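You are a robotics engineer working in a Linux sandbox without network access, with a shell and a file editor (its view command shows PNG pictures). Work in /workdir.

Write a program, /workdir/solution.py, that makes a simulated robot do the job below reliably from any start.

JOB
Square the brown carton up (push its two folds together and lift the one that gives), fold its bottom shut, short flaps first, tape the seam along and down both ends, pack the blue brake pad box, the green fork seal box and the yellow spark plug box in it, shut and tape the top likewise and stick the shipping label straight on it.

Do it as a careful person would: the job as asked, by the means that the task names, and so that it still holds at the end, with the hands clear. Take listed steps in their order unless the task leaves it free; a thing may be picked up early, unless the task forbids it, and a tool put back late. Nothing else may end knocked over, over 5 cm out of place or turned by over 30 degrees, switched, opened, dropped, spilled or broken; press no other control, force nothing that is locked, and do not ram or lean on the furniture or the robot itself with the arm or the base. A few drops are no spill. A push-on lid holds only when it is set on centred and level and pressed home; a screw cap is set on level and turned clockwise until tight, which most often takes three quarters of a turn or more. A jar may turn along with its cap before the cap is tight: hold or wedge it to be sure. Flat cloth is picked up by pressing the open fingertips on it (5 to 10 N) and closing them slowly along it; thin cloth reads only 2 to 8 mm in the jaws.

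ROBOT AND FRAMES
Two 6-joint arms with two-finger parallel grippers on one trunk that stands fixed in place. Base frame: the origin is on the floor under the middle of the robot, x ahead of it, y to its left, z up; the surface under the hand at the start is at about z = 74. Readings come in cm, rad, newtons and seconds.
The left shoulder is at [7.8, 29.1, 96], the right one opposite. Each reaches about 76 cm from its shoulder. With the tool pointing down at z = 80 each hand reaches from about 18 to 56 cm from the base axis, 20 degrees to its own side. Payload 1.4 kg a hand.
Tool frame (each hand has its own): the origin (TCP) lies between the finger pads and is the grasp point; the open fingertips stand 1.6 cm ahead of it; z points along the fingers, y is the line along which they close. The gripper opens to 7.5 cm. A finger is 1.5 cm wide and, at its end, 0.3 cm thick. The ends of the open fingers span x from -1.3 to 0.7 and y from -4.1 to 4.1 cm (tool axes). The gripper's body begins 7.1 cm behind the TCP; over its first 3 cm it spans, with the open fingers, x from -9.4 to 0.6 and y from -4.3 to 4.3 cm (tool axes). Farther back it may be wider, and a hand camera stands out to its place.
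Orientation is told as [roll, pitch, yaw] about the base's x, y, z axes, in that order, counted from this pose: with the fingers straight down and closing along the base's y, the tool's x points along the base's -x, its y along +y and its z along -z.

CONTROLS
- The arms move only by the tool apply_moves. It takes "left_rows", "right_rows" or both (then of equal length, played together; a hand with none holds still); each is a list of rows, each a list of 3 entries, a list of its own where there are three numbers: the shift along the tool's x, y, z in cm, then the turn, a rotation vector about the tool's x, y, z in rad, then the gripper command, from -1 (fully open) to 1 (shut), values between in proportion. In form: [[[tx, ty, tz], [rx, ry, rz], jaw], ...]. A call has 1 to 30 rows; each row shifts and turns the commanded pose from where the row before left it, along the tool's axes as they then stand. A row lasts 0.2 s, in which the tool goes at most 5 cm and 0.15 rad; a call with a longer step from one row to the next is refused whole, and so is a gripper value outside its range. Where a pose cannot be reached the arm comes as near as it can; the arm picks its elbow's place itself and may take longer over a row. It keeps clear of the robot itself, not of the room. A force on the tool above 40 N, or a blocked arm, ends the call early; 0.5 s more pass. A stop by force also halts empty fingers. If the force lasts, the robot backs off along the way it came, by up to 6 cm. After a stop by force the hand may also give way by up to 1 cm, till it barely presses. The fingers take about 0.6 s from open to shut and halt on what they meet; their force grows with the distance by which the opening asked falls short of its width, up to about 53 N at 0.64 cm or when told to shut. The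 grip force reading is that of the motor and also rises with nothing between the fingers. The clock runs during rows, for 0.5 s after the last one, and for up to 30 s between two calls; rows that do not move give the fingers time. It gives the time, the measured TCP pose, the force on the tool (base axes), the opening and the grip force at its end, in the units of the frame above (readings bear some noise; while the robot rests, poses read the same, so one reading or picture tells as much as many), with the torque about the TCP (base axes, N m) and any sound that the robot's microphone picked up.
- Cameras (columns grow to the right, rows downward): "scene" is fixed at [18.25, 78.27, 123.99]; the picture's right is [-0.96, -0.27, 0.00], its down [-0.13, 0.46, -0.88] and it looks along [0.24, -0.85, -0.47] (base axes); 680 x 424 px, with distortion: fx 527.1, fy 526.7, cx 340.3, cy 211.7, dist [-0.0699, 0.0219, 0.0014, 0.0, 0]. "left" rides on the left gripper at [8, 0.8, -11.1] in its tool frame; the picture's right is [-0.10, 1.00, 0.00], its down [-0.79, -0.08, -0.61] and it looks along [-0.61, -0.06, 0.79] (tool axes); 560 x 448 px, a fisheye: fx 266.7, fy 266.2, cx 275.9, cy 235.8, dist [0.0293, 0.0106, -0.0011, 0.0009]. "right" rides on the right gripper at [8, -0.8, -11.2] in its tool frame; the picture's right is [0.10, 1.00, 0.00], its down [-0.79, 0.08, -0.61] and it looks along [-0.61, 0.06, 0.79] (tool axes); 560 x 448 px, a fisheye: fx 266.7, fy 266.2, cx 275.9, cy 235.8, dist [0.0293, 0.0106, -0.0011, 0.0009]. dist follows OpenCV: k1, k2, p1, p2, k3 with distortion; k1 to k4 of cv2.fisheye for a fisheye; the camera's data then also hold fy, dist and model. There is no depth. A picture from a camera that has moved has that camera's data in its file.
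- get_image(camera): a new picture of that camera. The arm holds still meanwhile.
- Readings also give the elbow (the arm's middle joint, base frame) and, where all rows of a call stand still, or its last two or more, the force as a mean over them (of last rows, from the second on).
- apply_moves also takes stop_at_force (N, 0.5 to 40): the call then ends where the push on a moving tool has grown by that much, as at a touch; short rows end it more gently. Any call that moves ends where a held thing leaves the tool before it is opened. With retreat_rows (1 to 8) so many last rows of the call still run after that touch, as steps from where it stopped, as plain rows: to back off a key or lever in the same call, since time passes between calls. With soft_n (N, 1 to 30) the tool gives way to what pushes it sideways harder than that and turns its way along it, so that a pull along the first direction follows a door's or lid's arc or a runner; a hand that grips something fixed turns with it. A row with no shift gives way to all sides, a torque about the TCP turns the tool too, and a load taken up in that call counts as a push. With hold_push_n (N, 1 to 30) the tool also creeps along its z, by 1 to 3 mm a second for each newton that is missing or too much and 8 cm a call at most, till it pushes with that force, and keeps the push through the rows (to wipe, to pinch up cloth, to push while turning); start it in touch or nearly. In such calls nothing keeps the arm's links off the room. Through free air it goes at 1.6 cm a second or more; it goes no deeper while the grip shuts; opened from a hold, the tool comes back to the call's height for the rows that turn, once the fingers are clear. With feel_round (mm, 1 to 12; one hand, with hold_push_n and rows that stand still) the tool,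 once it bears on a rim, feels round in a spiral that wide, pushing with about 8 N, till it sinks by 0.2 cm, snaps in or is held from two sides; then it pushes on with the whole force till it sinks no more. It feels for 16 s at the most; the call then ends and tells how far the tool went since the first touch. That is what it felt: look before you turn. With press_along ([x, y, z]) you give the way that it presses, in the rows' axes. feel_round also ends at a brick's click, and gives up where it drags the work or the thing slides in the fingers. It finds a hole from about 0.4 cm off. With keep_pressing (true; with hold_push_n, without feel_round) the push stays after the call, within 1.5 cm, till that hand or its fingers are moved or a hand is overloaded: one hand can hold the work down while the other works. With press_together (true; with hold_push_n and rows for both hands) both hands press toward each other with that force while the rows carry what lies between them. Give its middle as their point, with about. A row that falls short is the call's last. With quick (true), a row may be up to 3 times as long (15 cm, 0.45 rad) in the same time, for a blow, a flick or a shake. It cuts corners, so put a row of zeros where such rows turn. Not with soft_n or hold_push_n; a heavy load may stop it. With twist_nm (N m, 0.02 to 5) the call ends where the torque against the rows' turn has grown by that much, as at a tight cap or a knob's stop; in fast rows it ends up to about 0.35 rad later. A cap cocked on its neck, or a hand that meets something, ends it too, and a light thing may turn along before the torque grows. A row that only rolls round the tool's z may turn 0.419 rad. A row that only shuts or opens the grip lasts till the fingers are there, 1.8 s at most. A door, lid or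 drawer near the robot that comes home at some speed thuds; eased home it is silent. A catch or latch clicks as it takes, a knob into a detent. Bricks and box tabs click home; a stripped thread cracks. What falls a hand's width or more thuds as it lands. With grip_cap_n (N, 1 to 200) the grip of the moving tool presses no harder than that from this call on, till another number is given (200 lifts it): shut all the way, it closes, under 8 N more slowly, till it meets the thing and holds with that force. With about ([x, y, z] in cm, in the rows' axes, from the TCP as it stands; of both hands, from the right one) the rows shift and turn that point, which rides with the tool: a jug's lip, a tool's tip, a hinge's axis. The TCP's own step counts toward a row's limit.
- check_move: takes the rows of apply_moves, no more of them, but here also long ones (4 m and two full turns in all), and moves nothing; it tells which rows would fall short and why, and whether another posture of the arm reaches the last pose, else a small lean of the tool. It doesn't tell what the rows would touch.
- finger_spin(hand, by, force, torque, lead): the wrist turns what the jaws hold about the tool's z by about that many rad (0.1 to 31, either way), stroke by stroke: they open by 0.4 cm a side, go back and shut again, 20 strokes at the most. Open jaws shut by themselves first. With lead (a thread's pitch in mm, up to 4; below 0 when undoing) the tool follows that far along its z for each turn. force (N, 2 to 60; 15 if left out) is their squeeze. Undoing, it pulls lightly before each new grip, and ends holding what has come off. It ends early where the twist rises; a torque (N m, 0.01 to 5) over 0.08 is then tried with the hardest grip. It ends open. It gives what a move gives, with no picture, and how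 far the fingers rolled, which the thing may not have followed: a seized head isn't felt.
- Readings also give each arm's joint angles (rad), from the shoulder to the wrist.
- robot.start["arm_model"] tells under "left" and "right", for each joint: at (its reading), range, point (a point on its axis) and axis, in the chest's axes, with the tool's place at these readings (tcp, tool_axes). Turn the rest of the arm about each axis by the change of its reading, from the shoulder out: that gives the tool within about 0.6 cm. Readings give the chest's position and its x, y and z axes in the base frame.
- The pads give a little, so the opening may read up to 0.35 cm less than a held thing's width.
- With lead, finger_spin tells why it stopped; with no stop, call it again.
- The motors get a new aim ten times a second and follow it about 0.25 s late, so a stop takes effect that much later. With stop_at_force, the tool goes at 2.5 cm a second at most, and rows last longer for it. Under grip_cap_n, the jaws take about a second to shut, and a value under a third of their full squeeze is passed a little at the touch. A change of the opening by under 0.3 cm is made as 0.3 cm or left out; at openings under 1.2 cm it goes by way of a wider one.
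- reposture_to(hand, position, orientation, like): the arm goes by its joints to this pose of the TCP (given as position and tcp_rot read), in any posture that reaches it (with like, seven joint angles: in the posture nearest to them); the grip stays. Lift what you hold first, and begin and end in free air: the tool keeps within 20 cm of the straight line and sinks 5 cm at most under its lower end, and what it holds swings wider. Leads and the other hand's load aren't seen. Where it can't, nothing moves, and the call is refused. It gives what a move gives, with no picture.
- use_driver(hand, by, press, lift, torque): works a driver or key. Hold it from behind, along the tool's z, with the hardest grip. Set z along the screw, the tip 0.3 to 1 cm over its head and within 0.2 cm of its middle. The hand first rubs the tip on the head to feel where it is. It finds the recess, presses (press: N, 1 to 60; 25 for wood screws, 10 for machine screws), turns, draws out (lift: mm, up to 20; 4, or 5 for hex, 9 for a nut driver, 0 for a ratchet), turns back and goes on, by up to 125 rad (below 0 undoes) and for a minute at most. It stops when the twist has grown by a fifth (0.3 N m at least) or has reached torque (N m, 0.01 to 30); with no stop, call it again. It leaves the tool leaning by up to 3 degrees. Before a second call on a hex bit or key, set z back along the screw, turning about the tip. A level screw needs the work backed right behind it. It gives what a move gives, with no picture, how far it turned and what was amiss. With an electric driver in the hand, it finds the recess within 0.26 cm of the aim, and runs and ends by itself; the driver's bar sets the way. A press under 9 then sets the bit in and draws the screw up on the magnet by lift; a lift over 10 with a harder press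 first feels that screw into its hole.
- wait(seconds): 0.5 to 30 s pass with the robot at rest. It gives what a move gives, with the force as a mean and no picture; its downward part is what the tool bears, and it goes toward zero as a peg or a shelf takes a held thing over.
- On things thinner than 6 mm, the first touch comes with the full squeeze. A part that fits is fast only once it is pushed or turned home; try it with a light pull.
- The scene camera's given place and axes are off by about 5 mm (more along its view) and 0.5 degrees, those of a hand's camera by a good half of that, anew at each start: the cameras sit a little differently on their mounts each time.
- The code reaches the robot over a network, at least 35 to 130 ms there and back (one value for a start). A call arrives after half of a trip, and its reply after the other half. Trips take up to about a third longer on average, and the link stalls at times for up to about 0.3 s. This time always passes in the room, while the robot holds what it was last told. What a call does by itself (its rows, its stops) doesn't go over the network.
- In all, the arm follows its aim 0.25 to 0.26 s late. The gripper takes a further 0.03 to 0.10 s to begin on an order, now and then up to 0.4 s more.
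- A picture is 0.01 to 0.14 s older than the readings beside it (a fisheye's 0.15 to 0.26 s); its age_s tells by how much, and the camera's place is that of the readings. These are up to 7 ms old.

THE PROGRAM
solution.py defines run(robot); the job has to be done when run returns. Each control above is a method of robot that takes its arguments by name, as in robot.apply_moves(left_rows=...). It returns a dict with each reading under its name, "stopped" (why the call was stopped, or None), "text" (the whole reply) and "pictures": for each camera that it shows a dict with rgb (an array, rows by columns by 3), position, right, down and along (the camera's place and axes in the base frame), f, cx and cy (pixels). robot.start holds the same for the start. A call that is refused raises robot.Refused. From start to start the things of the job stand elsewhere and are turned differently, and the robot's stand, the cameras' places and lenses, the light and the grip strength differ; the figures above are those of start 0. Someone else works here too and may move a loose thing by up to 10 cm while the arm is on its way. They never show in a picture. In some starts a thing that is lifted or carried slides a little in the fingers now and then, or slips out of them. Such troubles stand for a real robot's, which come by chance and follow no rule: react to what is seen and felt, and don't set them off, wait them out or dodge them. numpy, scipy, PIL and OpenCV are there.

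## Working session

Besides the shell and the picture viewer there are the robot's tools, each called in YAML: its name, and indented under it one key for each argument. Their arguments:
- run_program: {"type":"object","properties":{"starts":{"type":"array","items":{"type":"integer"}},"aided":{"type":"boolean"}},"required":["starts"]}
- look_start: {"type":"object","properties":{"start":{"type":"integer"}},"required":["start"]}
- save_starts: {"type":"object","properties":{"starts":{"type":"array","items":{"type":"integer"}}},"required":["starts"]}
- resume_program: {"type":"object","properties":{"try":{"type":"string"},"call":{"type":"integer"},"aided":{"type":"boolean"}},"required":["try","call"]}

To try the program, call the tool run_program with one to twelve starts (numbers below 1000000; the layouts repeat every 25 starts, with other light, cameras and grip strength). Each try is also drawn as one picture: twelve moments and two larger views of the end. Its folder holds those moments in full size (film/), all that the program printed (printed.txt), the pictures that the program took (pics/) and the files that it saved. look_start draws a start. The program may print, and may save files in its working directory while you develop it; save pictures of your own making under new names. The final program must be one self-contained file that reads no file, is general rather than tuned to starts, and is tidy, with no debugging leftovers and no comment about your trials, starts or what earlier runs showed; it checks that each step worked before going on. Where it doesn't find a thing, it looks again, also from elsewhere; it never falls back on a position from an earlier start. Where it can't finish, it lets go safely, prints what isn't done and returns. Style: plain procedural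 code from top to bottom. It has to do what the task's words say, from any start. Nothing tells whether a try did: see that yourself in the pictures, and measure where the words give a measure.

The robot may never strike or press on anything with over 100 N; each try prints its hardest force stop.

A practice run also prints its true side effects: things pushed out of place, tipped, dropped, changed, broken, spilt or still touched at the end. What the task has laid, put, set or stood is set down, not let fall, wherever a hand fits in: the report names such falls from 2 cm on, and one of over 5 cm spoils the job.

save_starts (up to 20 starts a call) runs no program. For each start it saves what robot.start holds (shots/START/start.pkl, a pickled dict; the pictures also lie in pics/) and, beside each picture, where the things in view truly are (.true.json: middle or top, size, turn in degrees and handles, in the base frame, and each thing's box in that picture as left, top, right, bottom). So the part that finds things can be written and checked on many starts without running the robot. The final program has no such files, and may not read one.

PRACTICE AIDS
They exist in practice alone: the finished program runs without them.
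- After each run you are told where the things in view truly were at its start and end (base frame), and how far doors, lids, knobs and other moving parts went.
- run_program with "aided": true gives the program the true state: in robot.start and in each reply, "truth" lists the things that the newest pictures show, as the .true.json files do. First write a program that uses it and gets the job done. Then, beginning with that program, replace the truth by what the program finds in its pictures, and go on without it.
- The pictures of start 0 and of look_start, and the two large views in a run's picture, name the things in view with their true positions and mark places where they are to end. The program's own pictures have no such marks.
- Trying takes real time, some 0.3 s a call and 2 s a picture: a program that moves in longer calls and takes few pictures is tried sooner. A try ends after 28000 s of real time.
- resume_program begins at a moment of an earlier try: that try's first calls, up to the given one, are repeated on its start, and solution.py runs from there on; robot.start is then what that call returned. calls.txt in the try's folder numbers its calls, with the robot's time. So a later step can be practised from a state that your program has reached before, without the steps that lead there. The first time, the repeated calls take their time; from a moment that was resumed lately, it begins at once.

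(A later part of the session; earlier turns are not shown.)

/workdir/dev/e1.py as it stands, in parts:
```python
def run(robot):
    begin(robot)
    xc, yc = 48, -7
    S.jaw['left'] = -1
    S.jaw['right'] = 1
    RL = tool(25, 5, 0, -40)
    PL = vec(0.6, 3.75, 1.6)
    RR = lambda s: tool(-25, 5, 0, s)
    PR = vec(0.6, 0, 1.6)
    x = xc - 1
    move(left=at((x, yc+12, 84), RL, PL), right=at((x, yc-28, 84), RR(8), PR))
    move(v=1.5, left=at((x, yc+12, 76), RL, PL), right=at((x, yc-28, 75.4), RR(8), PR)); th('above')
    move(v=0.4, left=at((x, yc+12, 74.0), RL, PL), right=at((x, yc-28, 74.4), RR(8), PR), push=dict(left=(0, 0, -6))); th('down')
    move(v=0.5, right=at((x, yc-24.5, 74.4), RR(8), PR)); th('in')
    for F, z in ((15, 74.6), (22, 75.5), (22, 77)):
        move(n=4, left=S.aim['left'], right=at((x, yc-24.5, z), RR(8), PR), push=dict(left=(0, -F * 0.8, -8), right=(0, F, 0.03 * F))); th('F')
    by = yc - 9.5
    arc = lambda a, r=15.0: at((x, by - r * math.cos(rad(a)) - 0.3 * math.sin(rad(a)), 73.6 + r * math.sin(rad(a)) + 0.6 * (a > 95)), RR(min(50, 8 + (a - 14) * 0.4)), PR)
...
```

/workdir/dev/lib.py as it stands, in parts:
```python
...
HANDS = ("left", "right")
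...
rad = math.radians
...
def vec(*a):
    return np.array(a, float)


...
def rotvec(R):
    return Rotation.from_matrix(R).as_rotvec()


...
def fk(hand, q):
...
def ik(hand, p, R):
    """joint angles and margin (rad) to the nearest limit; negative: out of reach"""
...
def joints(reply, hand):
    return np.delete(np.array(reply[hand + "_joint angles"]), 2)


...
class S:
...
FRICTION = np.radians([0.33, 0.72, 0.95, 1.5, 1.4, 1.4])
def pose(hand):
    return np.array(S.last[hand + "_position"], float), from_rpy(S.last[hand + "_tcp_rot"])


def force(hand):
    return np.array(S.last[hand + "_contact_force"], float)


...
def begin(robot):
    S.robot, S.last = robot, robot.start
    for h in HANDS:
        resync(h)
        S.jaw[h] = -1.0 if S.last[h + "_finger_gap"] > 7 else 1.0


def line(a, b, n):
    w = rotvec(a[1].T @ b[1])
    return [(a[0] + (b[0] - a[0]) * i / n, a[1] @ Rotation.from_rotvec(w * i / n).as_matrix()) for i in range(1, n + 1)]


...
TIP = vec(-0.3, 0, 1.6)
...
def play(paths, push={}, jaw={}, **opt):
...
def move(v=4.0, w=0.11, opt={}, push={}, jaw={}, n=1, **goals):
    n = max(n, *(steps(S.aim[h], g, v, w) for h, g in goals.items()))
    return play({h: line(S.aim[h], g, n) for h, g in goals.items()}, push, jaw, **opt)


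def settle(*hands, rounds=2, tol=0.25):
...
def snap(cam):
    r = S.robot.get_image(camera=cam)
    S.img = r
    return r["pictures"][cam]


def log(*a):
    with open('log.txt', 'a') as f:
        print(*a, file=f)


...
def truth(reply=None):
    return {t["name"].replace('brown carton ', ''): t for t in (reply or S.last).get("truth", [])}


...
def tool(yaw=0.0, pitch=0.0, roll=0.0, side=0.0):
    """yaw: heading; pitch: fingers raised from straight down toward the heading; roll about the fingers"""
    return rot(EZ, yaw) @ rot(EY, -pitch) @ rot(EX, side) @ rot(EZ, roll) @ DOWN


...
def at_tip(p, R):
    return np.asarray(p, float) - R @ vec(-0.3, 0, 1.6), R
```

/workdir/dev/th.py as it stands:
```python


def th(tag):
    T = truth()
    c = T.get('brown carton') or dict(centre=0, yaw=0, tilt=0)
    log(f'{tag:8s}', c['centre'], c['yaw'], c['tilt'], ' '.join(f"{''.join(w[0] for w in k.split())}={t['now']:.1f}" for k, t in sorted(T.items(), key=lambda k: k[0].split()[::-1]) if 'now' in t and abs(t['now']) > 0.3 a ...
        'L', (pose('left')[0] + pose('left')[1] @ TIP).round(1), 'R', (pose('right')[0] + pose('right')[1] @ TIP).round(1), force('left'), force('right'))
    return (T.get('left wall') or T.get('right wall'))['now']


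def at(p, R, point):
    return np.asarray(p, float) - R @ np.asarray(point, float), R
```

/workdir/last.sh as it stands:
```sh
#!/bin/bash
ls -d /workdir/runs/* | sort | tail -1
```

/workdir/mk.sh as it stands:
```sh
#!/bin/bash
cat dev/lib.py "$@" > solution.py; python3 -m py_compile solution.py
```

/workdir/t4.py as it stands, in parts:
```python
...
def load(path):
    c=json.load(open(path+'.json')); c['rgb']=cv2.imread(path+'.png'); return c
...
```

```bash
cd /workdir; sed -i 's/x = xc - 1/x = xc - 3.3/' dev/e1.py; ./mk.sh dev/th.py dev/e1.py; python3 - <<'EOF'
import json
for k in range(25):
    T={}
    for c in ('scene','left','right'):
        for t in json.load(open(f'/workdir/shots/{k}/pics/000_{c}.true.json'))['things']: T[t['name']]=t
    c=T.get('brown carton')
    f=lambda n:(T[n]['centre'][:2],T[n]['yaw']) if n in T else None
    print(k,f('brown carton'),'feeder',f('label feeder'),'label',f('shipping label'),'tray',f('orange spares tray'),'gun',f('red tape gun'))
EOF
```

```text
0 ([43.0, -7.0], -90.0) feeder ([57.3, 21.7], -84.0) label ([54.8, 21.4], -84.0) tray ([38.8, 21.5], -80.0) gun None
1 ([48.0, -12.0], -90.0) feeder None label ([59.9, 13.0], -90.0) tray None gun None
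2 ([52.4, -21.5], -89.0) feeder None label ([63.3, -2.6], -87.0) tray ([46.6, 4.3], -81.0) gun None
3 ([53.0, -15.5], -90.0) feeder None label ([64.0, 10.8], -106.0) tray ([48.6, 14.6], 94.0) gun None
4 ([53.0, -22.0], -90.0) feeder None label ([64.4, -3.4], -88.0) tray ([46.8, 11.4], 177.0) gun None
5 None feeder ([56.6, -2.5], -100.0) label ([54.1, -2.1], -100.0) tray ([37.4, 3.3], -95.0) gun None
6 ([53.0, -27.0], -90.0) feeder None label ([63.3, -4.3], -91.0) tray None gun None
7 ([53.0, -17.0], -90.0) feeder None label ([63.1, 6.1], -107.0) tray ([46.4, 19.1], -84.0) gun None
8 ([47.2, -21.6], -90.0) feeder ([59.7, 7.2], -79.0) label ([57.1, 6.7], -79.0) tray ([40.9, 8.9], 101.0) gun None
9 ([48.0, -12.0], -90.0) feeder None label ([58.4, 17.4], -93.0) tray ([42.1, 15.5], -87.0) gun None
10 ([47.6, -22.4], -90.0) feeder None label ([58.3, 1.6], -75.0) tray ([40.7, 5.2], -87.0) gun None
11 ([43.0, -22.0], -90.0) feeder None label ([52.9, 3.3], -112.0) tray None gun None
12 ([48.0, -7.0], -90.0) feeder None label ([55.1, 20.9], -91.0) tray None gun None
13 ([48.0, -17.0], -90.0) feeder None label ([58.4, 10.0], -92.0) tray None gun None
14 ([52.3, -20.9], -93.0) feeder None label ([65.0, 8.0], -86.0) tray ([50.0, 13.6], -97.0) gun None
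15 None feeder ([64.7, 10.3], -109.0) label ([62.2, 11.2], -109.0) tray ([45.9, 17.0], -98.0) gun None
16 ([47.7, -10.6], -92.0) feeder None label ([59.9, 14.9], -90.0) tray None gun None
17 ([48.0, -27.0], -90.0) feeder None label ([57.9, -7.0], -89.0) tray ([42.6, 11.2], -180.0) gun None
18 ([48.0, -7.0], -90.0) feeder None label ([58.4, 14.0], -103.0) tray ([40.9, 22.2], -90.0) gun None
19 ([47.2, -20.9], -91.0) feeder None label ([58.6, 1.4], -78.0) tray None gun None
20 ([48.0, -12.0], -90.0) feeder None label ([56.3, 10.3], -92.0) tray ([40.5, 23.3], 92.0) gun None
21 ([52.8, -16.2], -89.0) feeder None label ([65.0, 7.5], -90.0) tray None gun None
22 ([48.0, -17.0], -90.0) feeder None label ([59.6, 12.7], -91.0) tray ([42.0, 16.2], 114.0) gun None
23 ([48.0, -7.0], -90.0) feeder None label ([59.8, 17.1], -87.0) tray ([43.5, 23.7], 80.0) gun None
24 ([43.0, -12.0], -90.0) feeder ([56.6, 17.7], -62.0) label ([54.3, 16.4], -62.0) tray ([34.8, 13.7], -86.0) gun None
```

run_program:
  starts: [18]
  aided: true

```text
start 18: the program ran to its end; ended at 54 s after 26 calls; force stops 0; side effects: pc carton is still touched; pc carton left is still touched; pc carton left bottom is still touched; pc carton front bottom is still touched; picture: runs/020_start18/film.png
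truly, at the start (base frame, cm): brown carton middle [48.0, -7.0, 74.2], turned -90.0 degrees; blue brake pad box middle [40.9, 29.7, 75.8], turned 0.0 degrees; brown carton inside top [43.5, -7.0, 81.8], turned -90.0 degrees; green fork seal box middle [40.6, 14.8, 75.7], turned -1.0 degrees; yellow spark plug box middle [41.3, 22.2, 75.7], turned 1.0 degrees; shipping label middle [58.4, 14.0, 81.5], turned -103.0 degrees; brown carton front bottom flap middle [39.1, -7.0, 74.2], turned to 0.0 degrees (shut 90.0, open 0.0); brown carton left bottom flap middle [39.5, -3.5, 74.8], turned to 0.0 degrees (shut 90.0, open 0.0); orange spares tray middle [40.9, 22.2, 74.7], turned -90.0 degrees; brown carton back bottom flap middle [39.1, -22.0, 75.1], turned to 0.0 degrees (shut 90.0, open 0.0); brown carton left wall middle [48.0, -3.5, 74.8], turned to 2.0 degrees (shut 90.0, open 0.0); brown carton right bottom flap middle [39.5, -25.5, 74.4], turned to -0.0 degrees (shut 90.0, open 0.0); brown carton back wall middle [48.0, -22.0, 75.1], turned to 178.0 degrees (shut 90.0, open 0.0); brown carton right wall middle [48.0, -25.5, 74.4], turned to 2.0 degrees (shut 90.0, open 0.0); brown carton left top flap middle [56.5, -3.5, 74.8], turned to 0.0 degrees (shut 90.0, open 0.0); brown carton front top flap middle [56.9, -7.0, 74.2], turned to 0.0 degrees (shut 90.0, open 0.0)
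truly, at the end (base frame, cm): brown carton middle [50.9, -6.2, 83.0], turned -104.0 degrees; blue brake pad box middle [40.9, 29.7, 75.8], turned 0.0 degrees; brown carton inside top [45.9, -7.8, 90.2], turned -104.0 degrees; green fork seal box middle [40.6, 14.8, 75.7], turned -1.0 degrees; yellow spark plug box middle [41.3, 22.2, 75.7], turned 1.0 degrees; shipping label middle [58.4, 14.0, 81.5], turned -103.0 degrees; brown carton left bottom flap middle [43.4, -1.3, 85.1], turned to -3.0 degrees (shut 90.0, open 0.0); brown carton left wall middle [51.6, -3.2, 84.9], turned to 2.0 degrees (shut 90.0, open 0.0); brown carton front bottom flap middle [42.2, -4.2, 83.3], turned to 3.3 degrees (shut 90.0, open 0.0); brown carton back wall middle [47.5, -20.1, 78.5], turned to 178.0 degrees (shut 90.0, open 0.0); brown carton right wall middle [46.8, -23.1, 76.6], turned to 2.0 degrees (shut 90.0, open 0.0); brown carton back bottom flap middle [38.9, -18.0, 78.6], turned to -1.2 degrees (shut 90.0, open 0.0); brown carton right bottom flap middle [38.5, -21.0, 76.6], turned to -0.1 degrees (shut 90.0, open 0.0); brown carton left top flap middle [59.9, -5.2, 85.0], turned to -1.1 degrees (shut 90.0, open 0.0); brown carton front top flap middle [59.5, -8.3, 83.1], turned to 1.0 degrees (shut 90.0, open 0.0); brown carton back top flap middle [56.1, -22.2, 78.6], turned to -1.3 degrees (shut 90.0, open 0.0)
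truly, parts that move: brown carton front bottom flap turns from 90 (shut) to 0 (open) degrees: 0 at the start, 0 to 6 on the way, 3.3 at the end; brown carton left bottom flap turns from 90 (shut) to 0 (open) degrees: 0 at the start, -5.5 to 0 on the way, -3 at the end; brown carton back bottom flap turns from 90 (shut) to 0 (open) degrees: 0 at the start, -1.8 to 0 on the way, -1.2 at the end; brown carton left wall turns from 90 (shut) to 0 (open) degrees: 2 at the start, 2 to 2 on the way, 2 at the end; brown carton right bottom flap turns from 90 (shut) to 0 (open) degrees: -0 at the start, -0.1 to -0 on the way, -0.1 at the end; brown carton back wall turns from 90 (shut) to 0 (open) degrees: 178 at the start, 178 to 178 on the way, 178 at the end; brown carton right wall turns from 90 (shut) to 0 (open) degrees: 2 at the start, 2 to 2 on the way, 2 at the end; brown carton left top flap turns from 90 (shut) to 0 (open) degrees: 0 at the start, -1.1 to 0 on the way, -1.1 at the end
```

```bash
cd /workdir; cat $(./last.sh)/log.txt
```

```text
above    [48.0, -7.0, 74.2] -90.0 0 lw=2.0 L [46.2  2.5 78.7] R [ 45.5 -35.6  75.6] [ 0.9 -0.2  1.4] [ 0.  -0.3  0.8]
down     [48.0, -7.0, 74.2] -90.0 0 lw=2.0 L [45.2  2.9 76.3] R [ 45.8 -35.7  74.7] [-0.8  2.1  9.8] [-0.4 -0.2  1.5]
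in       [48.7, -5.5, 74.3] -92.0 1 lw=2.0 L [45.3  3.  76.2] R [ 45.6 -31.7  74.1] [-2.   3.3 10.4] [ 2.8 -1.4  0.3]
F        [48.6, -3.0, 76.3] -92.0 5 rtf=0.7 lw=2.0 L [45.   2.3 76.5] R [ 45.3 -28.8  74.5] [-0.7 10.1  8.4] [  1.  -11.3  -1.5]
F        [48.3, -2.2, 77.5] -97.0 9 fbf=0.6 ftf=-1.5 rtf=1.9 lw=2.0 L [44.9  1.4 76.6] R [ 42.9 -27.4  75.1] [-0.5 17.4  9.9] [ -0.2 -14.3  -3.9]
F        [48.4, -2.2, 77.8] -97.0 8 fbf=0.4 rtf=1.3 lw=2.0 L [44.8  1.4 76.6] R [ 43.1 -27.5  76.5] [ 0.5 17.3  8.8] [ -1.  -15.8  -5.1]
a25      [48.5, -2.5, 77.6] -95.0 15 fbf=1.4 lbf=-1.0 ftf=1.0 ltf=-0.7 rtf=1.3 lw=2.0 L [45.2  1.4 76.6] R [ 44.3 -28.4  79.6] [0.6 3.  3.6] [ 2.1 -3.3 -2.4]
STOP stopped in row 8 (left hand): the arm was blocked; the commanded pose is now the measured one
shut     [50.3, -6.0, 81.4] -102.0 17 bbf=-1.8 fbf=6.0 lbf=-5.5 btf=-1.3 ltf=-1.1 rtf=1.3 lw=2.0 L [47.6 -1.  82.5] R [ 44.6 -27.2  80.4] [-0.1  0.2  1.6] [ 0.3  0.1 -0.1]
a45      [50.8, -6.3, 82.9] -103.0 21 bbf=-1.3 fbf=3.6 lbf=-3.3 btf=-1.3 ltf=-1.1 rtf=1.3 lw=2.0 L [48.4 -1.1 84.4] R [ 44.7 -26.9  83.3] [-0.7 -1.1  4.8] [ 2.6  0.6 -0.5]
a60      [50.8, -6.3, 82.9] -104.0 21 bbf=-1.3 fbf=3.5 lbf=-3.2 btf=-1.3 ltf=-1.1 rtf=1.3 lw=2.0 L [48.4 -1.1 84.4] R [ 45.2 -24.2  85.7] [-1.2 -2.2  4.2] [ 2.9 -0.9 -0.8]
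a75      [50.8, -6.3, 82.9] -104.0 21 bbf=-1.3 fbf=3.5 lbf=-3.2 btf=-1.3 ftf=1.0 ltf=-1.1 lw=2.0 L [48.4 -1.1 84.5] R [ 45.6 -20.6  87.2] [-0.5 -2.6  4.1] [ 3.2 -0.7 -0.8]
a90      [50.8, -6.3, 83.0] -104.0 21 bbf=-1.3 fbf=3.5 lbf=-3.2 btf=-1.3 ftf=1.0 ltf=-1.1 lw=2.0 L [48.5 -1.1 84.5] R [ 45.4 -16.7  87.8] [-1.5 -2.4  3.5] [ 3.4 -1.  -0.4]
a70      [50.8, -6.3, 83.0] -104.0 21 bbf=-1.3 fbf=3.5 lbf=-3.2 btf=-1.3 ftf=1.0 ltf=-1.1 lw=2.0 L [48.5 -1.1 84.5] R [ 45.3 -22.3  87.3] [-0.7 -1.5  3.8] [-2.7  0.1  0.1]
a50      [50.8, -6.3, 83.0] -104.0 21 bbf=-1.3 fbf=3.4 lbf=-3.1 btf=-1.3 ltf=-1.1 rtf=1.3 lw=2.0 L [48.5 -1.1 84.5] R [ 45.1 -26.9  84.7] [-1.  -2.4  4.1] [-2.4  0.3 -2.1]
a90      [50.9, -6.2, 83.0] -104.0 21 bbf=-1.3 fbf=3.4 lbf=-3.1 btf=-1.3 ftf=1.0 ltf=-1.1 lw=2.0 L [48.5 -1.1 84.5] R [ 45.3 -16.8  87.7] [-0.4 -2.3  4. ] [ 3.7 -0.4  0.1]
a105     [50.9, -6.2, 83.0] -104.0 21 bbf=-1.3 fbf=3.4 lbf=-3.1 btf=-1.3 ftf=1.0 ltf=-1.1 lw=2.0 L [48.5 -1.1 84.5] R [ 45.1 -12.9  88. ] [-1.  -3.   4.3] [ 2.5 -0.2  0.7]
a70      [50.9, -6.2, 83.0] -104.0 21 bbf=-1.3 fbf=3.4 lbf=-3.1 btf=-1.3 ftf=1.0 ltf=-1.1 lw=2.0 L [48.5 -1.1 84.5] R [ 45.3 -22.3  87.3] [-1.2 -0.9  4.8] [-3.5  1.3 -1.1]
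a50      [50.9, -6.2, 83.0] -104.0 21 bbf=-1.3 fbf=3.3 lbf=-3.0 btf=-1.3 ltf=-1.1 rtf=1.3 lw=2.0 L [48.5 -1.1 84.5] R [ 45.1 -26.7  84.8] [-1.2 -2.1  3.8] [-3.1  0.9  0.1]
a105     [50.9, -6.2, 83.0] -104.0 21 bbf=-1.3 fbf=3.3 lbf=-3.0 btf=-1.3 ftf=1.0 ltf=-1.1 lw=2.0 L [48.5 -1.1 84.5] R [ 45.2 -12.9  88. ] [-0.9 -2.1  3.3] [ 2.4 -0.2  0.1]
a120     [50.9, -6.2, 83.0] -104.0 21 bbf=-1.3 fbf=3.3 lbf=-3.0 btf=-1.3 ftf=1.0 ltf=-1.1 lw=2.0 L [48.5 -1.1 84.5] R [45.2 -9.4 86.9] [-0.7 -2.4  3.7] [0.6 0.5 2. ]
a70      [50.9, -6.2, 83.0] -104.0 21 bbf=-1.3 fbf=3.3 lbf=-3.0 btf=-1.3 ftf=1.0 ltf=-1.1 lw=2.0 L [48.5 -1.1 84.6] R [ 45.3 -22.2  87.4] [-0.5 -1.7  3.8] [-3.1  0.4  0.6]
wait     [50.9, -6.2, 83.0] -104.0 21 bbf=-1.2 fbf=3.3 lbf=-3.0 btf=-1.3 ftf=1.0 ltf=-1.1 lw=2.0 L [48.5 -1.  84.6] R [ 45.3 -22.4  87.4] [ 0.3 -3.1  3.6] [-2.8  0.5 -0.5]
```

```bash
cd /workdir; cat > dev/sq.py <<'EOF'


def square(xc, yc, over=(90,)):
    S.jaw['left'] = -1
    S.jaw['right'] = 1
    RL = tool(25, 5, 0, -27)
    PL = vec(0.6, 3.75, 1.6)
    RR = lambda s: tool(-25, 5, 0, s)
    PR = vec(0.6, 0, 1.6)
    x = xc - 2.5
    move(left=at((x, yc+12.5, 84), RL, PL), right=at((x, yc-29.5, 84), RR(8), PR))
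    move(v=1.5, left=at((x, yc+12.5, 76), RL, PL), right=at((x, yc-29.5, 75.4), RR(8), PR)); th('above')
    move(v=0.4, left=at((x, yc+12.5, 74.4), RL, PL), right=at((x, yc-29.5, 74.2), RR(8), PR)); settle('left', 'right'); th('low')
    move(v=0.4, left=at((x, yc+10, 74.2), RL, PL)); th('lin')
    move(n=4, left=at((x, yc+10, 74.0), RL, PL), push=dict(left=(0, -1, -6))); th('down')
    move(v=0.5, right=at((x, yc-26.3, 74.8), RR(8), PR)); th('in')
    for F, z in ((12, 75), (20, 75.5), (20, 77)):
        move(n=4, left=S.aim['left'], right=at((x, yc-26.3, z), RR(8), PR), push=dict(left=(0, -F * 0.8, -8), right=(0, F, 0.03 * F))); th('F')
    by = yc - 11.7
    arc = lambda a, r=15.0: at((x, by - r * math.cos(rad(a)) - 0.3 * math.sin(rad(a)), 73.6 + r * math.sin(rad(a)) + 0.6 * (a > 95)), RR(min(50, 8 + (a - 14) * 0.4)), PR)
    move(n=4, left=S.aim['left'], right=arc(18), push=dict(left=(0, -8, -6), right=(0, 8, 1))); th('a18')
    move(n=8, left=at((x, yc+10.3, 74.0), RL, PR), jaw=dict(left=1)); th('shut')
    def sweep(a0, a1):
        n = int(abs(a1 - a0) / 4) + 1
        play(dict(right=[arc(a) for a in np.linspace(a0, a1, n + 1)[1:]])); th('a%d' % a1)
    move(n=5, left=S.aim['left'], right=arc(30), push=dict(left=(0, -4, -5), right=(0, 4, 1))); th('a30')
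    move(n=5, left=S.aim['left'], right=arc(45), push=dict(left=(0, -1, -5), right=(0, 1, 1))); th('a45')
    a = 45
    for b in over:
        sweep(a, b); a = b
EOF
cat > dev/e1.py <<'EOF'

def run(robot):
    begin(robot)
    square(48, -12, (60, 75, 90, 70, 50, 90, 105, 70, 50, 105, 120, 70))
    S.last = robot.wait(seconds=10); th('wait')
    snap('scene')
EOF
./mk.sh dev/th.py dev/sq.py dev/e1.py
```

```text
(no output)
```

run_program:
  starts: [9]
  aided: true

```text
start 9: the program ran to its end; ended at 60 s after 29 calls; force stops 0; side effects: none; picture: runs/021_start9/film.png
truly, at the start (base frame, cm): brown carton middle [48.0, -12.0, 74.2], turned -90.0 degrees; blue brake pad box middle [41.7, 22.9, 75.8], turned 3.0 degrees; brown carton inside top [43.5, -12.0, 81.8], turned -90.0 degrees; green fork seal box middle [42.2, 8.1, 75.7], turned 2.0 degrees; yellow spark plug box middle [42.5, 15.5, 75.7], turned 4.0 degrees; shipping label middle [58.4, 17.4, 81.5], turned -93.0 degrees; brown carton left bottom flap middle [39.5, -8.5, 74.8], turned to 0.0 degrees (shut 90.0, open 0.0); brown carton front bottom flap middle [39.1, -12.0, 74.2], turned to 0.0 degrees (shut 90.0, open 0.0); brown carton back bottom flap middle [39.1, -27.0, 75.1], turned to 0.0 degrees (shut 90.0, open 0.0); brown carton left wall middle [48.0, -8.5, 74.8], turned to 2.0 degrees (shut 90.0, open 0.0); brown carton back wall middle [48.0, -27.0, 75.1], turned to 178.0 degrees (shut 90.0, open 0.0); brown carton left top flap middle [56.5, -8.5, 74.8], turned to 0.0 degrees (shut 90.0, open 0.0); brown carton front top flap middle [56.9, -12.0, 74.2], turned to 0.0 degrees (shut 90.0, open 0.0); brown carton back top flap middle [56.9, -27.0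, 75.1], turned to 0.0 degrees (shut 90.0, open 0.0); orange spares tray middle [42.1, 15.5, 74.7], turned -87.0 degrees
truly, at the end (base frame, cm): brown carton middle [52.0, -8.3, 74.2], turned -75.0 degrees; blue brake pad box middle [41.7, 22.9, 75.8], turned 3.0 degrees; brown carton inside top [47.7, -9.4, 81.9], turned -75.0 degrees; green fork seal box middle [42.2, 8.1, 75.7], turned 2.0 degrees; yellow spark plug box middle [42.5, 15.5, 75.7], turned 4.0 degrees; shipping label middle [58.4, 17.4, 81.5], turned -93.0 degrees; brown carton left wall middle [51.1, -4.9, 74.8], turned to 2.0 degrees (shut 90.0, open 0.0); brown carton left bottom flap middle [42.9, -7.1, 74.8], turned to 0.1 degrees (shut 90.0, open 0.0); brown carton left top flap middle [59.3, -2.7, 74.8], turned to 0.1 degrees (shut 90.0, open 0.0); orange spares tray middle [42.1, 15.5, 74.7], turned -87.0 degrees; brown carton front bottom flap middle [43.4, -10.6, 74.2], turned to -0.0 degrees (shut 90.0, open 0.0); brown carton front top flap middle [60.6, -6.0, 74.2], turned to -0.0 degrees (shut 90.0, open 0.0); red tape gun middle [53.4, -44.7, 76.9], turned -4.0 degrees; label feeder middle [61.0, 17.2, 77.7], turned -93.0 degrees; brown carton back bottom flap middle [47.3, -25.0, 75.1], turned to 0.5 degrees (shut 90.0, open 0.0); brown carton back wall middle [55.9, -22.8, 75.1], turned to 178.0 degrees (shut 90.0, open 0.0)
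truly, parts that move: brown carton left bottom flap turns from 90 (shut) to 0 (open) degrees: 0 at the start, 0 to 0.1 on the way, 0.1 at the end; brown carton front bottom flap turns from 90 (shut) to 0 (open) degrees: 0 at the start, 0 to 0 on the way, -0 at the end; brown carton back bottom flap turns from 90 (shut) to 0 (open) degrees: 0 at the start, 0 to 0.5 on the way, 0.5 at the end; brown carton left wall turns from 90 (shut) to 0 (open) degrees: 2 at the start, 2 to 2.1 on the way, 2 at the end; brown carton back wall turns from 90 (shut) to 0 (open) degrees: 178 at the start, 178 to 178 on the way, 178 at the end; brown carton left top flap turns from 90 (shut) to 0 (open) degrees: 0 at the start, 0 to 0.1 on the way, 0.1 at the end; brown carton front top flap turns from 90 (shut) to 0 (open) degrees: 0 at the start, 0 to 0 on the way, -0 at the end; brown carton back top flap turns from 90 (shut) to 0 (open) degrees: 0 at the start, 0 to 0 on the way, 0 at the end
```

```bash
cd /workdir; cat $(./last.sh)/log.txt
```

```text
above    [48.0, -12.0, 74.2] -90.0 0 lw=2.0 L [47.7 -2.3 77.9] R [ 46.5 -42.1  75.7] [0.3 0.3 1. ] [-0.3 -0.3 -0.1]
low      [48.0, -12.0, 74.2] -90.0 0 lw=2.0 L [47.7 -2.5 76.7] R [ 45.8 -41.7  74. ] [-1.9  1.8  6.8] [-2.4  1.5  2.2]
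lin      [48.0, -12.0, 74.2] -90.0 0 lw=2.0 L [47.7 -2.8 76.4] R [ 45.8 -41.8  74. ] [-4.1  6.3  7.5] [-3.   1.9  2.1]
down     [48.0, -12.0, 74.2] -90.0 0 lw=2.0 L [47.7 -2.9 76.1] R [ 45.8 -41.8  74. ] [ 0.   5.7 17. ] [-2.8  1.5  1.6]
in       [48.0, -12.0, 74.2] -90.0 0 lw=2.0 L [47.7 -2.9 76.1] R [ 46.2 -39.6  74.2] [-0.4  5.6 17.4] [ 3.1 -1.5 -0.6]
F        [48.3, -9.8, 74.2] -92.0 0 lw=2.0 L [47.6 -3.2 76.2] R [ 45.6 -36.1  74.3] [-1.8 12.6 17.2] [ 2.9 -9.  -1.7]
F        [48.0, -9.9, 74.4] -93.0 1 lw=2.0 L [47.6 -3.5 76.3] R [ 44.7 -35.7  74.9] [-0.7 18.8 16.8] [ -0.3 -18.2  -1.5]
F        [47.9, -9.9, 74.9] -94.0 4 lw=2.0 L [47.6 -3.5 76.3] R [ 44.2 -35.6  76.7] [-1.7 18.9 16.4] [  0.1 -15.3  -1. ]
a18      [48.1, -9.8, 75.4] -93.0 6 lw=2.0 L [47.6 -3.2 76.2] R [ 45.  -36.   78.2] [-1.4 12.1 15.4] [-0.1 -4.2 -1. ]
shut     [48.7, -11.2, 75.3] -93.0 6 lw=2.1 L [47.5 -1.3 75.8] R [ 45.3 -37.3  78.2] [ 0.9 10.2 15.8] [ 0.4 -7.9 -1.3]
a30      [48.8, -11.1, 76.1] -93.0 10 lw=2.0 L [47.6 -1.1 75.8] R [ 45.7 -37.   81. ] [ 0.5  7.6 14. ] [ 1.4 -5.2 -1.2]
a45      [48.8, -10.9, 77.0] -93.0 15 lw=2.0 L [47.6 -0.9 75.7] R [ 45.8 -36.3  83.8] [ 1.7  3.3 13.9] [ 3.7 -5.4  0.6]
a60      [49.0, -10.7, 77.6] -92.0 19 lw=2.0 L [47.6 -0.9 75.7] R [ 46.3 -35.4  86.1] [ 1.8  4.2 14.1] [  1.6 -11.3   1.9]
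a75      [49.7, -10.1, 78.2] -88.0 21 lw=2.1 L [47.7 -0.6 75.7] R [ 48.7 -34.3  88.1] [ 1.   5.5 14.8] [  2.8 -13.8   4.3]
a90      [50.7, -9.2, 78.7] -83.0 25 lw=2.1 L [47.7 -0.3 75.6] R [ 51.8 -32.6  90.1] [ 0.9  7.2 16. ] [  3.5 -17.3   6.1]
a70      [49.9, -9.5, 78.5] -87.0 23 lw=2.0 L [47.6 -0.2 75.7] R [ 49.3 -33.6  89. ] [ 1.1  5.1 13.6] [-1.6 -7.3  2.7]
a50      [49.2, -10.1, 77.6] -91.0 18 lw=2.0 L [47.6 -0.4 75.7] R [ 47.  -35.2  85.8] [ 0.5  5.  12.4] [-2.5 -1.3  0.9]
a90      [50.5, -9.0, 78.7] -84.0 24 lw=2.1 L [47.7  0.1 75.6] R [ 51.1 -32.4  89.8] [ 0.4  7.7 16.5] [  2.3 -17.1   7. ]
a105     [51.4, -7.7, 79.5] -77.0 29 lw=2.1 L [47.6  0.5 75.6] R [ 54.4 -29.9  92.5] [-0.2  8.3 17. ] [  4.5 -19.    9. ]
a70      [49.7, -8.9, 78.6] -88.0 24 lw=2.0 L [47.6  0.3 75.7] R [ 48.5 -32.8  88.9] [ 0.7  5.8 13.7] [-2.1 -6.3  2.7]
a50      [49.1, -9.5, 77.7] -91.0 19 lw=2.0 L [47.6  0.1 75.7] R [ 46.5 -34.4  85.5] [ 0.6  5.7 12.3] [-3.9 -0.7 -1.4]
a105     [51.2, -7.2, 79.6] -78.0 30 lw=2.1 L [47.6  1.  75.6] R [ 54.  -29.2  92.5] [-0.1 10.1 18. ] [  4.8 -19.   10.2]
STOP stopped in row 4 (right hand): the arm was blocked (hand on something outside); the commanded pose is now the measured one
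a120     [52.1, -5.9, 80.1] -71.0 33 lw=2.0 L [47.7  1.7 75.9] R [ 57.8 -27.4  94.9] [-2.4  3.2  4.7] [ 2.2 -0.7  1.2]
a70      [52.0, -8.3, 74.2] -75.0 0 bbf=0.5 lw=2.0 L [47.7  1.6 76. ] R [ 54.5 -36.   92.4] [-0.4  1.3  0.6] [-0.6  0.6 -1. ]
wait     [52.0, -8.3, 74.2] -75.0 0 bbf=0.5 lw=2.0 L [47.6  1.6 75.9] R [ 54.5 -36.2  92.4] [ 0.2  1.2 -0.4] [ 0.6  0.6 -1.5]
```

```bash
cd /workdir; cat > dev/e1.py <<'EOF'

def run(robot):
    begin(robot)
    S.jaw['left'] = 1
    name = 'green fork seal box'
    for R, ax in ((tool(0, 0, -90), 1), (tool(0, 0, 0), 0)):
        b = np.array(truth()[name]['centre'])
        move(left=at_tip((b[0], b[1], 82), R))
        move(v=1, left=at_tip((b[0], b[1], 78), R))
        move(v=0.3, left=at_tip((b[0], b[1], 76.6), R)); log('top', (pose('left')[0] + pose('left')[1] @ TIP).round(2), force('left'))
        for depth in (0.5, 1.0, 1.5, 2.1):
            for s in (-1, 1):
                b = np.array(truth()[name]['centre'])
                move(v=2, left=at_tip((S.aim['left'][0][0], b[1], 79), R))
                far = 2.0 if ax else 3.0
                move(v=2, left=at_tip((b[0] + s * (3.75 + far), b[1], 79), R))
                move(v=1, left=at_tip((b[0] + s * (3.75 + far), b[1], 77 - depth), R)); settle('left')
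                move(v=0.3, left=at_tip((b[0] + s * (3.75 - 0.6), b[1], 77 - depth), R))
                b2 = np.array(truth()[name]['centre'])
                p, Q = pose('left')
                edge = vec(b2[0] + s * 3.75, p[1], 77.0)
                log(ax, s, depth, 'moved', (b2 - b).round(1), truth()[name]['yaw'], 'edge in tool', (Q.T @ (edge - p)).round(2), np.degrees(rotvec(Q @ R.T)).round(1))
                move(v=1, left=at_tip((b[0] + s * (3.75 + far), b[1], 77.5 - depth), R))
        move(v=2, left=at_tip((S.aim['left'][0][0], b[1], 82), R))
EOF
./mk.sh dev/th.py dev/e1.py
```

```text
(no output)
```

run_program:
  starts: [9]
  aided: true

```text
start 9: the program crashed; ended at 100 s after 69 calls; force stops 0; side effects: none; picture: runs/022_start9/film.png
truly, at the start (base frame, cm): brown carton middle [48.0, -12.0, 74.2], turned -90.0 degrees; blue brake pad box middle [41.7, 22.9, 75.8], turned 3.0 degrees; brown carton inside top [43.5, -12.0, 81.8], turned -90.0 degrees; green fork seal box middle [42.2, 8.1, 75.7], turned 2.0 degrees; yellow spark plug box middle [42.5, 15.5, 75.7], turned 4.0 degrees; shipping label middle [58.4, 17.4, 81.5], turned -93.0 degrees; brown carton left bottom flap middle [39.5, -8.5, 74.8], turned to 0.0 degrees (shut 90.0, open 0.0); brown carton front bottom flap middle [39.1, -12.0, 74.2], turned to 0.0 degrees (shut 90.0, open 0.0); brown carton back bottom flap middle [39.1, -27.0, 75.1], turned to 0.0 degrees (shut 90.0, open 0.0); brown carton left wall middle [48.0, -8.5, 74.8], turned to 2.0 degrees (shut 90.0, open 0.0); brown carton back wall middle [48.0, -27.0, 75.1], turned to 178.0 degrees (shut 90.0, open 0.0); brown carton left top flap middle [56.5, -8.5, 74.8], turned to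 0.0 degrees (shut 90.0, open 0.0); brown carton front top flap middle [56.9, -12.0, 74.2], turned to 0.0 degrees (shut 90.0, open 0.0); brown carton back top flap middle [56.9, -27.0, 75.1], turned to 0.0 degrees (shut 90.0, open 0.0); orange spares tray middle [42.1, 15.5, 74.7], turned -87.0 degrees
truly, at the end (base frame, cm): brown carton middle [48.0, -12.0, 74.2], turned -90.0 degrees; blue brake pad box middle [41.7, 22.9, 75.8], turned 3.0 degrees; brown carton inside top [43.5, -12.0, 81.8], turned -90.0 degrees; green fork seal box middle [43.9, 7.7, 75.7], turned -3.0 degrees; yellow spark plug box middle [42.5, 15.5, 75.7], turned 4.0 degrees; shipping label middle [58.4, 17.4, 81.5], turned -93.0 degrees; orange spares tray middle [42.1, 15.5, 74.7], turned -87.0 degrees; brown carton left bottom flap middle [39.5, -8.5, 74.8], turned to 0.0 degrees (shut 90.0, open 0.0); brown carton front bottom flap middle [39.1, -12.0, 74.2], turned to 0.0 degrees (shut 90.0, open 0.0); brown carton left wall middle [48.0, -8.5, 74.8], turned to 2.0 degrees (shut 90.0, open 0.0); label feeder middle [61.0, 17.2, 77.7], turned -93.0 degrees; brown carton left top flap middle [56.5, -8.5, 74.8], turned to 0.0 degrees (shut 90.0, open 0.0); brown carton back bottom flap middle [39.1, -27.0, 75.1], turned to 0.0 degrees (shut 90.0, open 0.0); brown carton front top flap middle [56.9, -12.0, 74.2], turned to 0.0 degrees (shut 90.0, open 0.0); brown carton back wall middle [48.0, -27.0, 75.1], turned to 178.0 degrees (shut 90.0, open 0.0); brown carton back top flap middle [56.9, -27.0, 75.1], turned to 0.0 degrees (shut 90.0, open 0.0)
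truly, parts that move: brown carton left bottom flap turns from 90 (shut) to 0 (open) degrees: 0 at the start, 0 to 0 on the way, 0 at the end; brown carton front bottom flap turns from 90 (shut) to 0 (open) degrees: 0 at the start, 0 to 0 on the way, 0 at the end; brown carton back bottom flap turns from 90 (shut) to 0 (open) degrees: 0 at the start, 0 to 0 on the way, 0 at the end; brown carton left wall turns from 90 (shut) to 0 (open) degrees: 2 at the start, 2 to 2 on the way, 2 at the end; brown carton back wall turns from 90 (shut) to 0 (open) degrees: 178 at the start, 178 to 178 on the way, 178 at the end; brown carton left top flap turns from 90 (shut) to 0 (open) degrees: 0 at the start, 0 to 0 on the way, 0 at the end; brown carton front top flap turns from 90 (shut) to 0 (open) degrees: 0 at the start, 0 to 0 on the way, 0 at the end; brown carton back top flap turns from 90 (shut) to 0 (open) degrees: 0 at the start, 0 to 0 on the way, 0 at the end
Traceback (most recent call last):
  File "solution.py", line 360, in run
    move(v=2, left=at_tip((b[0] + s * (3.75 + far), b[1], 79), R))
    ~~~~^^^^^^^^^^^^^^^^^^^^^^^^^^^^^^^^^^^^^^^^^^^^^^^^^^^^^^^^^^
  File "solution.py", line 249, in move
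    return play({h: line(S.aim[h], g, n) for h, g in goals.items()}, push, jaw, **opt)
  File "solution.py", line 219, in play
    cmds = {h: commands(h, aims[h], push.get(h)) for h in paths}
               ~~~~~~~~^^^^^^^^^^^^^^^^^^^^^^^^^
  File "solution.py", line 202, in commands
    raise RuntimeError(f"out of reach {h} {goal[0]} {q} {m:.2f}")
RuntimeError: out of reach left [50.35  7.7  80.6 ] [0.43 1.41 0.24 1.5  1.57 0.43] -0.07
```

```bash
cd /workdir; cat $(./last.sh)/log.txt
```

```text
top [42.31  7.52 76.95] [ 0.9 -0.7  2.3]
1 -1 0.5 moved [1. 0. 0.] -3.0 edge in tool [-0.    0.6   1.42] [ 0.4  1.2 -1. ]
1 1 0.5 moved [-0.7 -0.1  0. ] -1.0 edge in tool [ 0.   -0.06  0.11] [0.7 1.  1.4]
1 -1 1.0 moved [0.9 0.  0. ] -4.0 edge in tool [-0.    0.54  1.36] [ 0.7  1.2 -1.6]
1 1 1.0 moved [-0.9 -0.2  0. ] -1.0 edge in tool [ 0.   -0.08 -0.26] [0.5 0.4 1.8]
1 -1 1.5 moved [0.9 0.  0. ] -3.0 edge in tool [0.01 0.81 0.44] [ 1.1  1.4 -1.5]
1 1 1.5 moved [-0.8 -0.1  0. ] -1.0 edge in tool [ 0.01 -0.13 -0.45] [ 0.2 -0.2  1.5]
1 -1 2.1 moved [1.2 0.  0. ] -2.0 edge in tool [0.02 0.88 0.17] [ 0.7  1.3 -1.4]
1 1 2.1 moved [-0.5  0.   0. ] -1.0 edge in tool [-0.01 -0.15 -0.95] [-0.7 -1.5  1.1]
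top [42.07  7.34 76.96] [ 2.6 -1.4  7.4]
0 -1 0.5 moved [0.9 0.1 0. ] -3.0 edge in tool [-0.97  0.01  1.59] [ 0.4  1.2 -1.5]
```

```bash
cd /workdir; cat > dev/e1.py <<'EOF'

def run(robot):
    import pickle
    begin(robot)
    FRICTION[:] = 1e-9
    rng = np.random.default_rng(1)
    data = []
    def rec(kind):
        for h in HANDS:
            data.append((h, kind, ik(h, *S.cmd[h])[0], joints(S.last, h), force(h), np.array(S.last[h + '_wrist_torque'])))
    for k in range(8):
        while True:
            goal = {h: (vec(rng.uniform(30, 55), s * rng.uniform(20, 38), rng.uniform(92, 102)), tool(0, rng.uniform(10, 45), rng.uniform(-60, 60), rng.uniform(-40, 40))) for h, s in (('left', 1), ('right', -1))}
            if min(ik(h, *p)[1] for h in HANDS for p in line(S.aim[h], goal[h], 8)) > 0.05 and min(ik(h, *goal[h])[1] for h in HANDS) > 0.2: break
        move(**goal); rec('far')
        for i in range(8):
            d = np.radians(rng.choice([-1, 1], 6) * rng.uniform(0.2, 4.0, 6))
            q = {h: ik(h, *S.aim[h])[0] for h in HANDS}
            q0 = {h: ik(h, *goal[h])[0] for h in HANDS}
            n = int(rng.choice([2, 8]))
            play({h: [fk(h, q[h] + (q0[h] + d - q[h]) * (j + 1) / n)[:2] for j in range(n)] for h in HANDS}); rec('near%d' % n)
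        S.last = robot.wait(seconds=2); rec('wait')
    pickle.dump(data, open('data.pkl', 'wb'))
EOF
./mk.sh dev/th.py dev/e1.py
```

```text
(no output)
```

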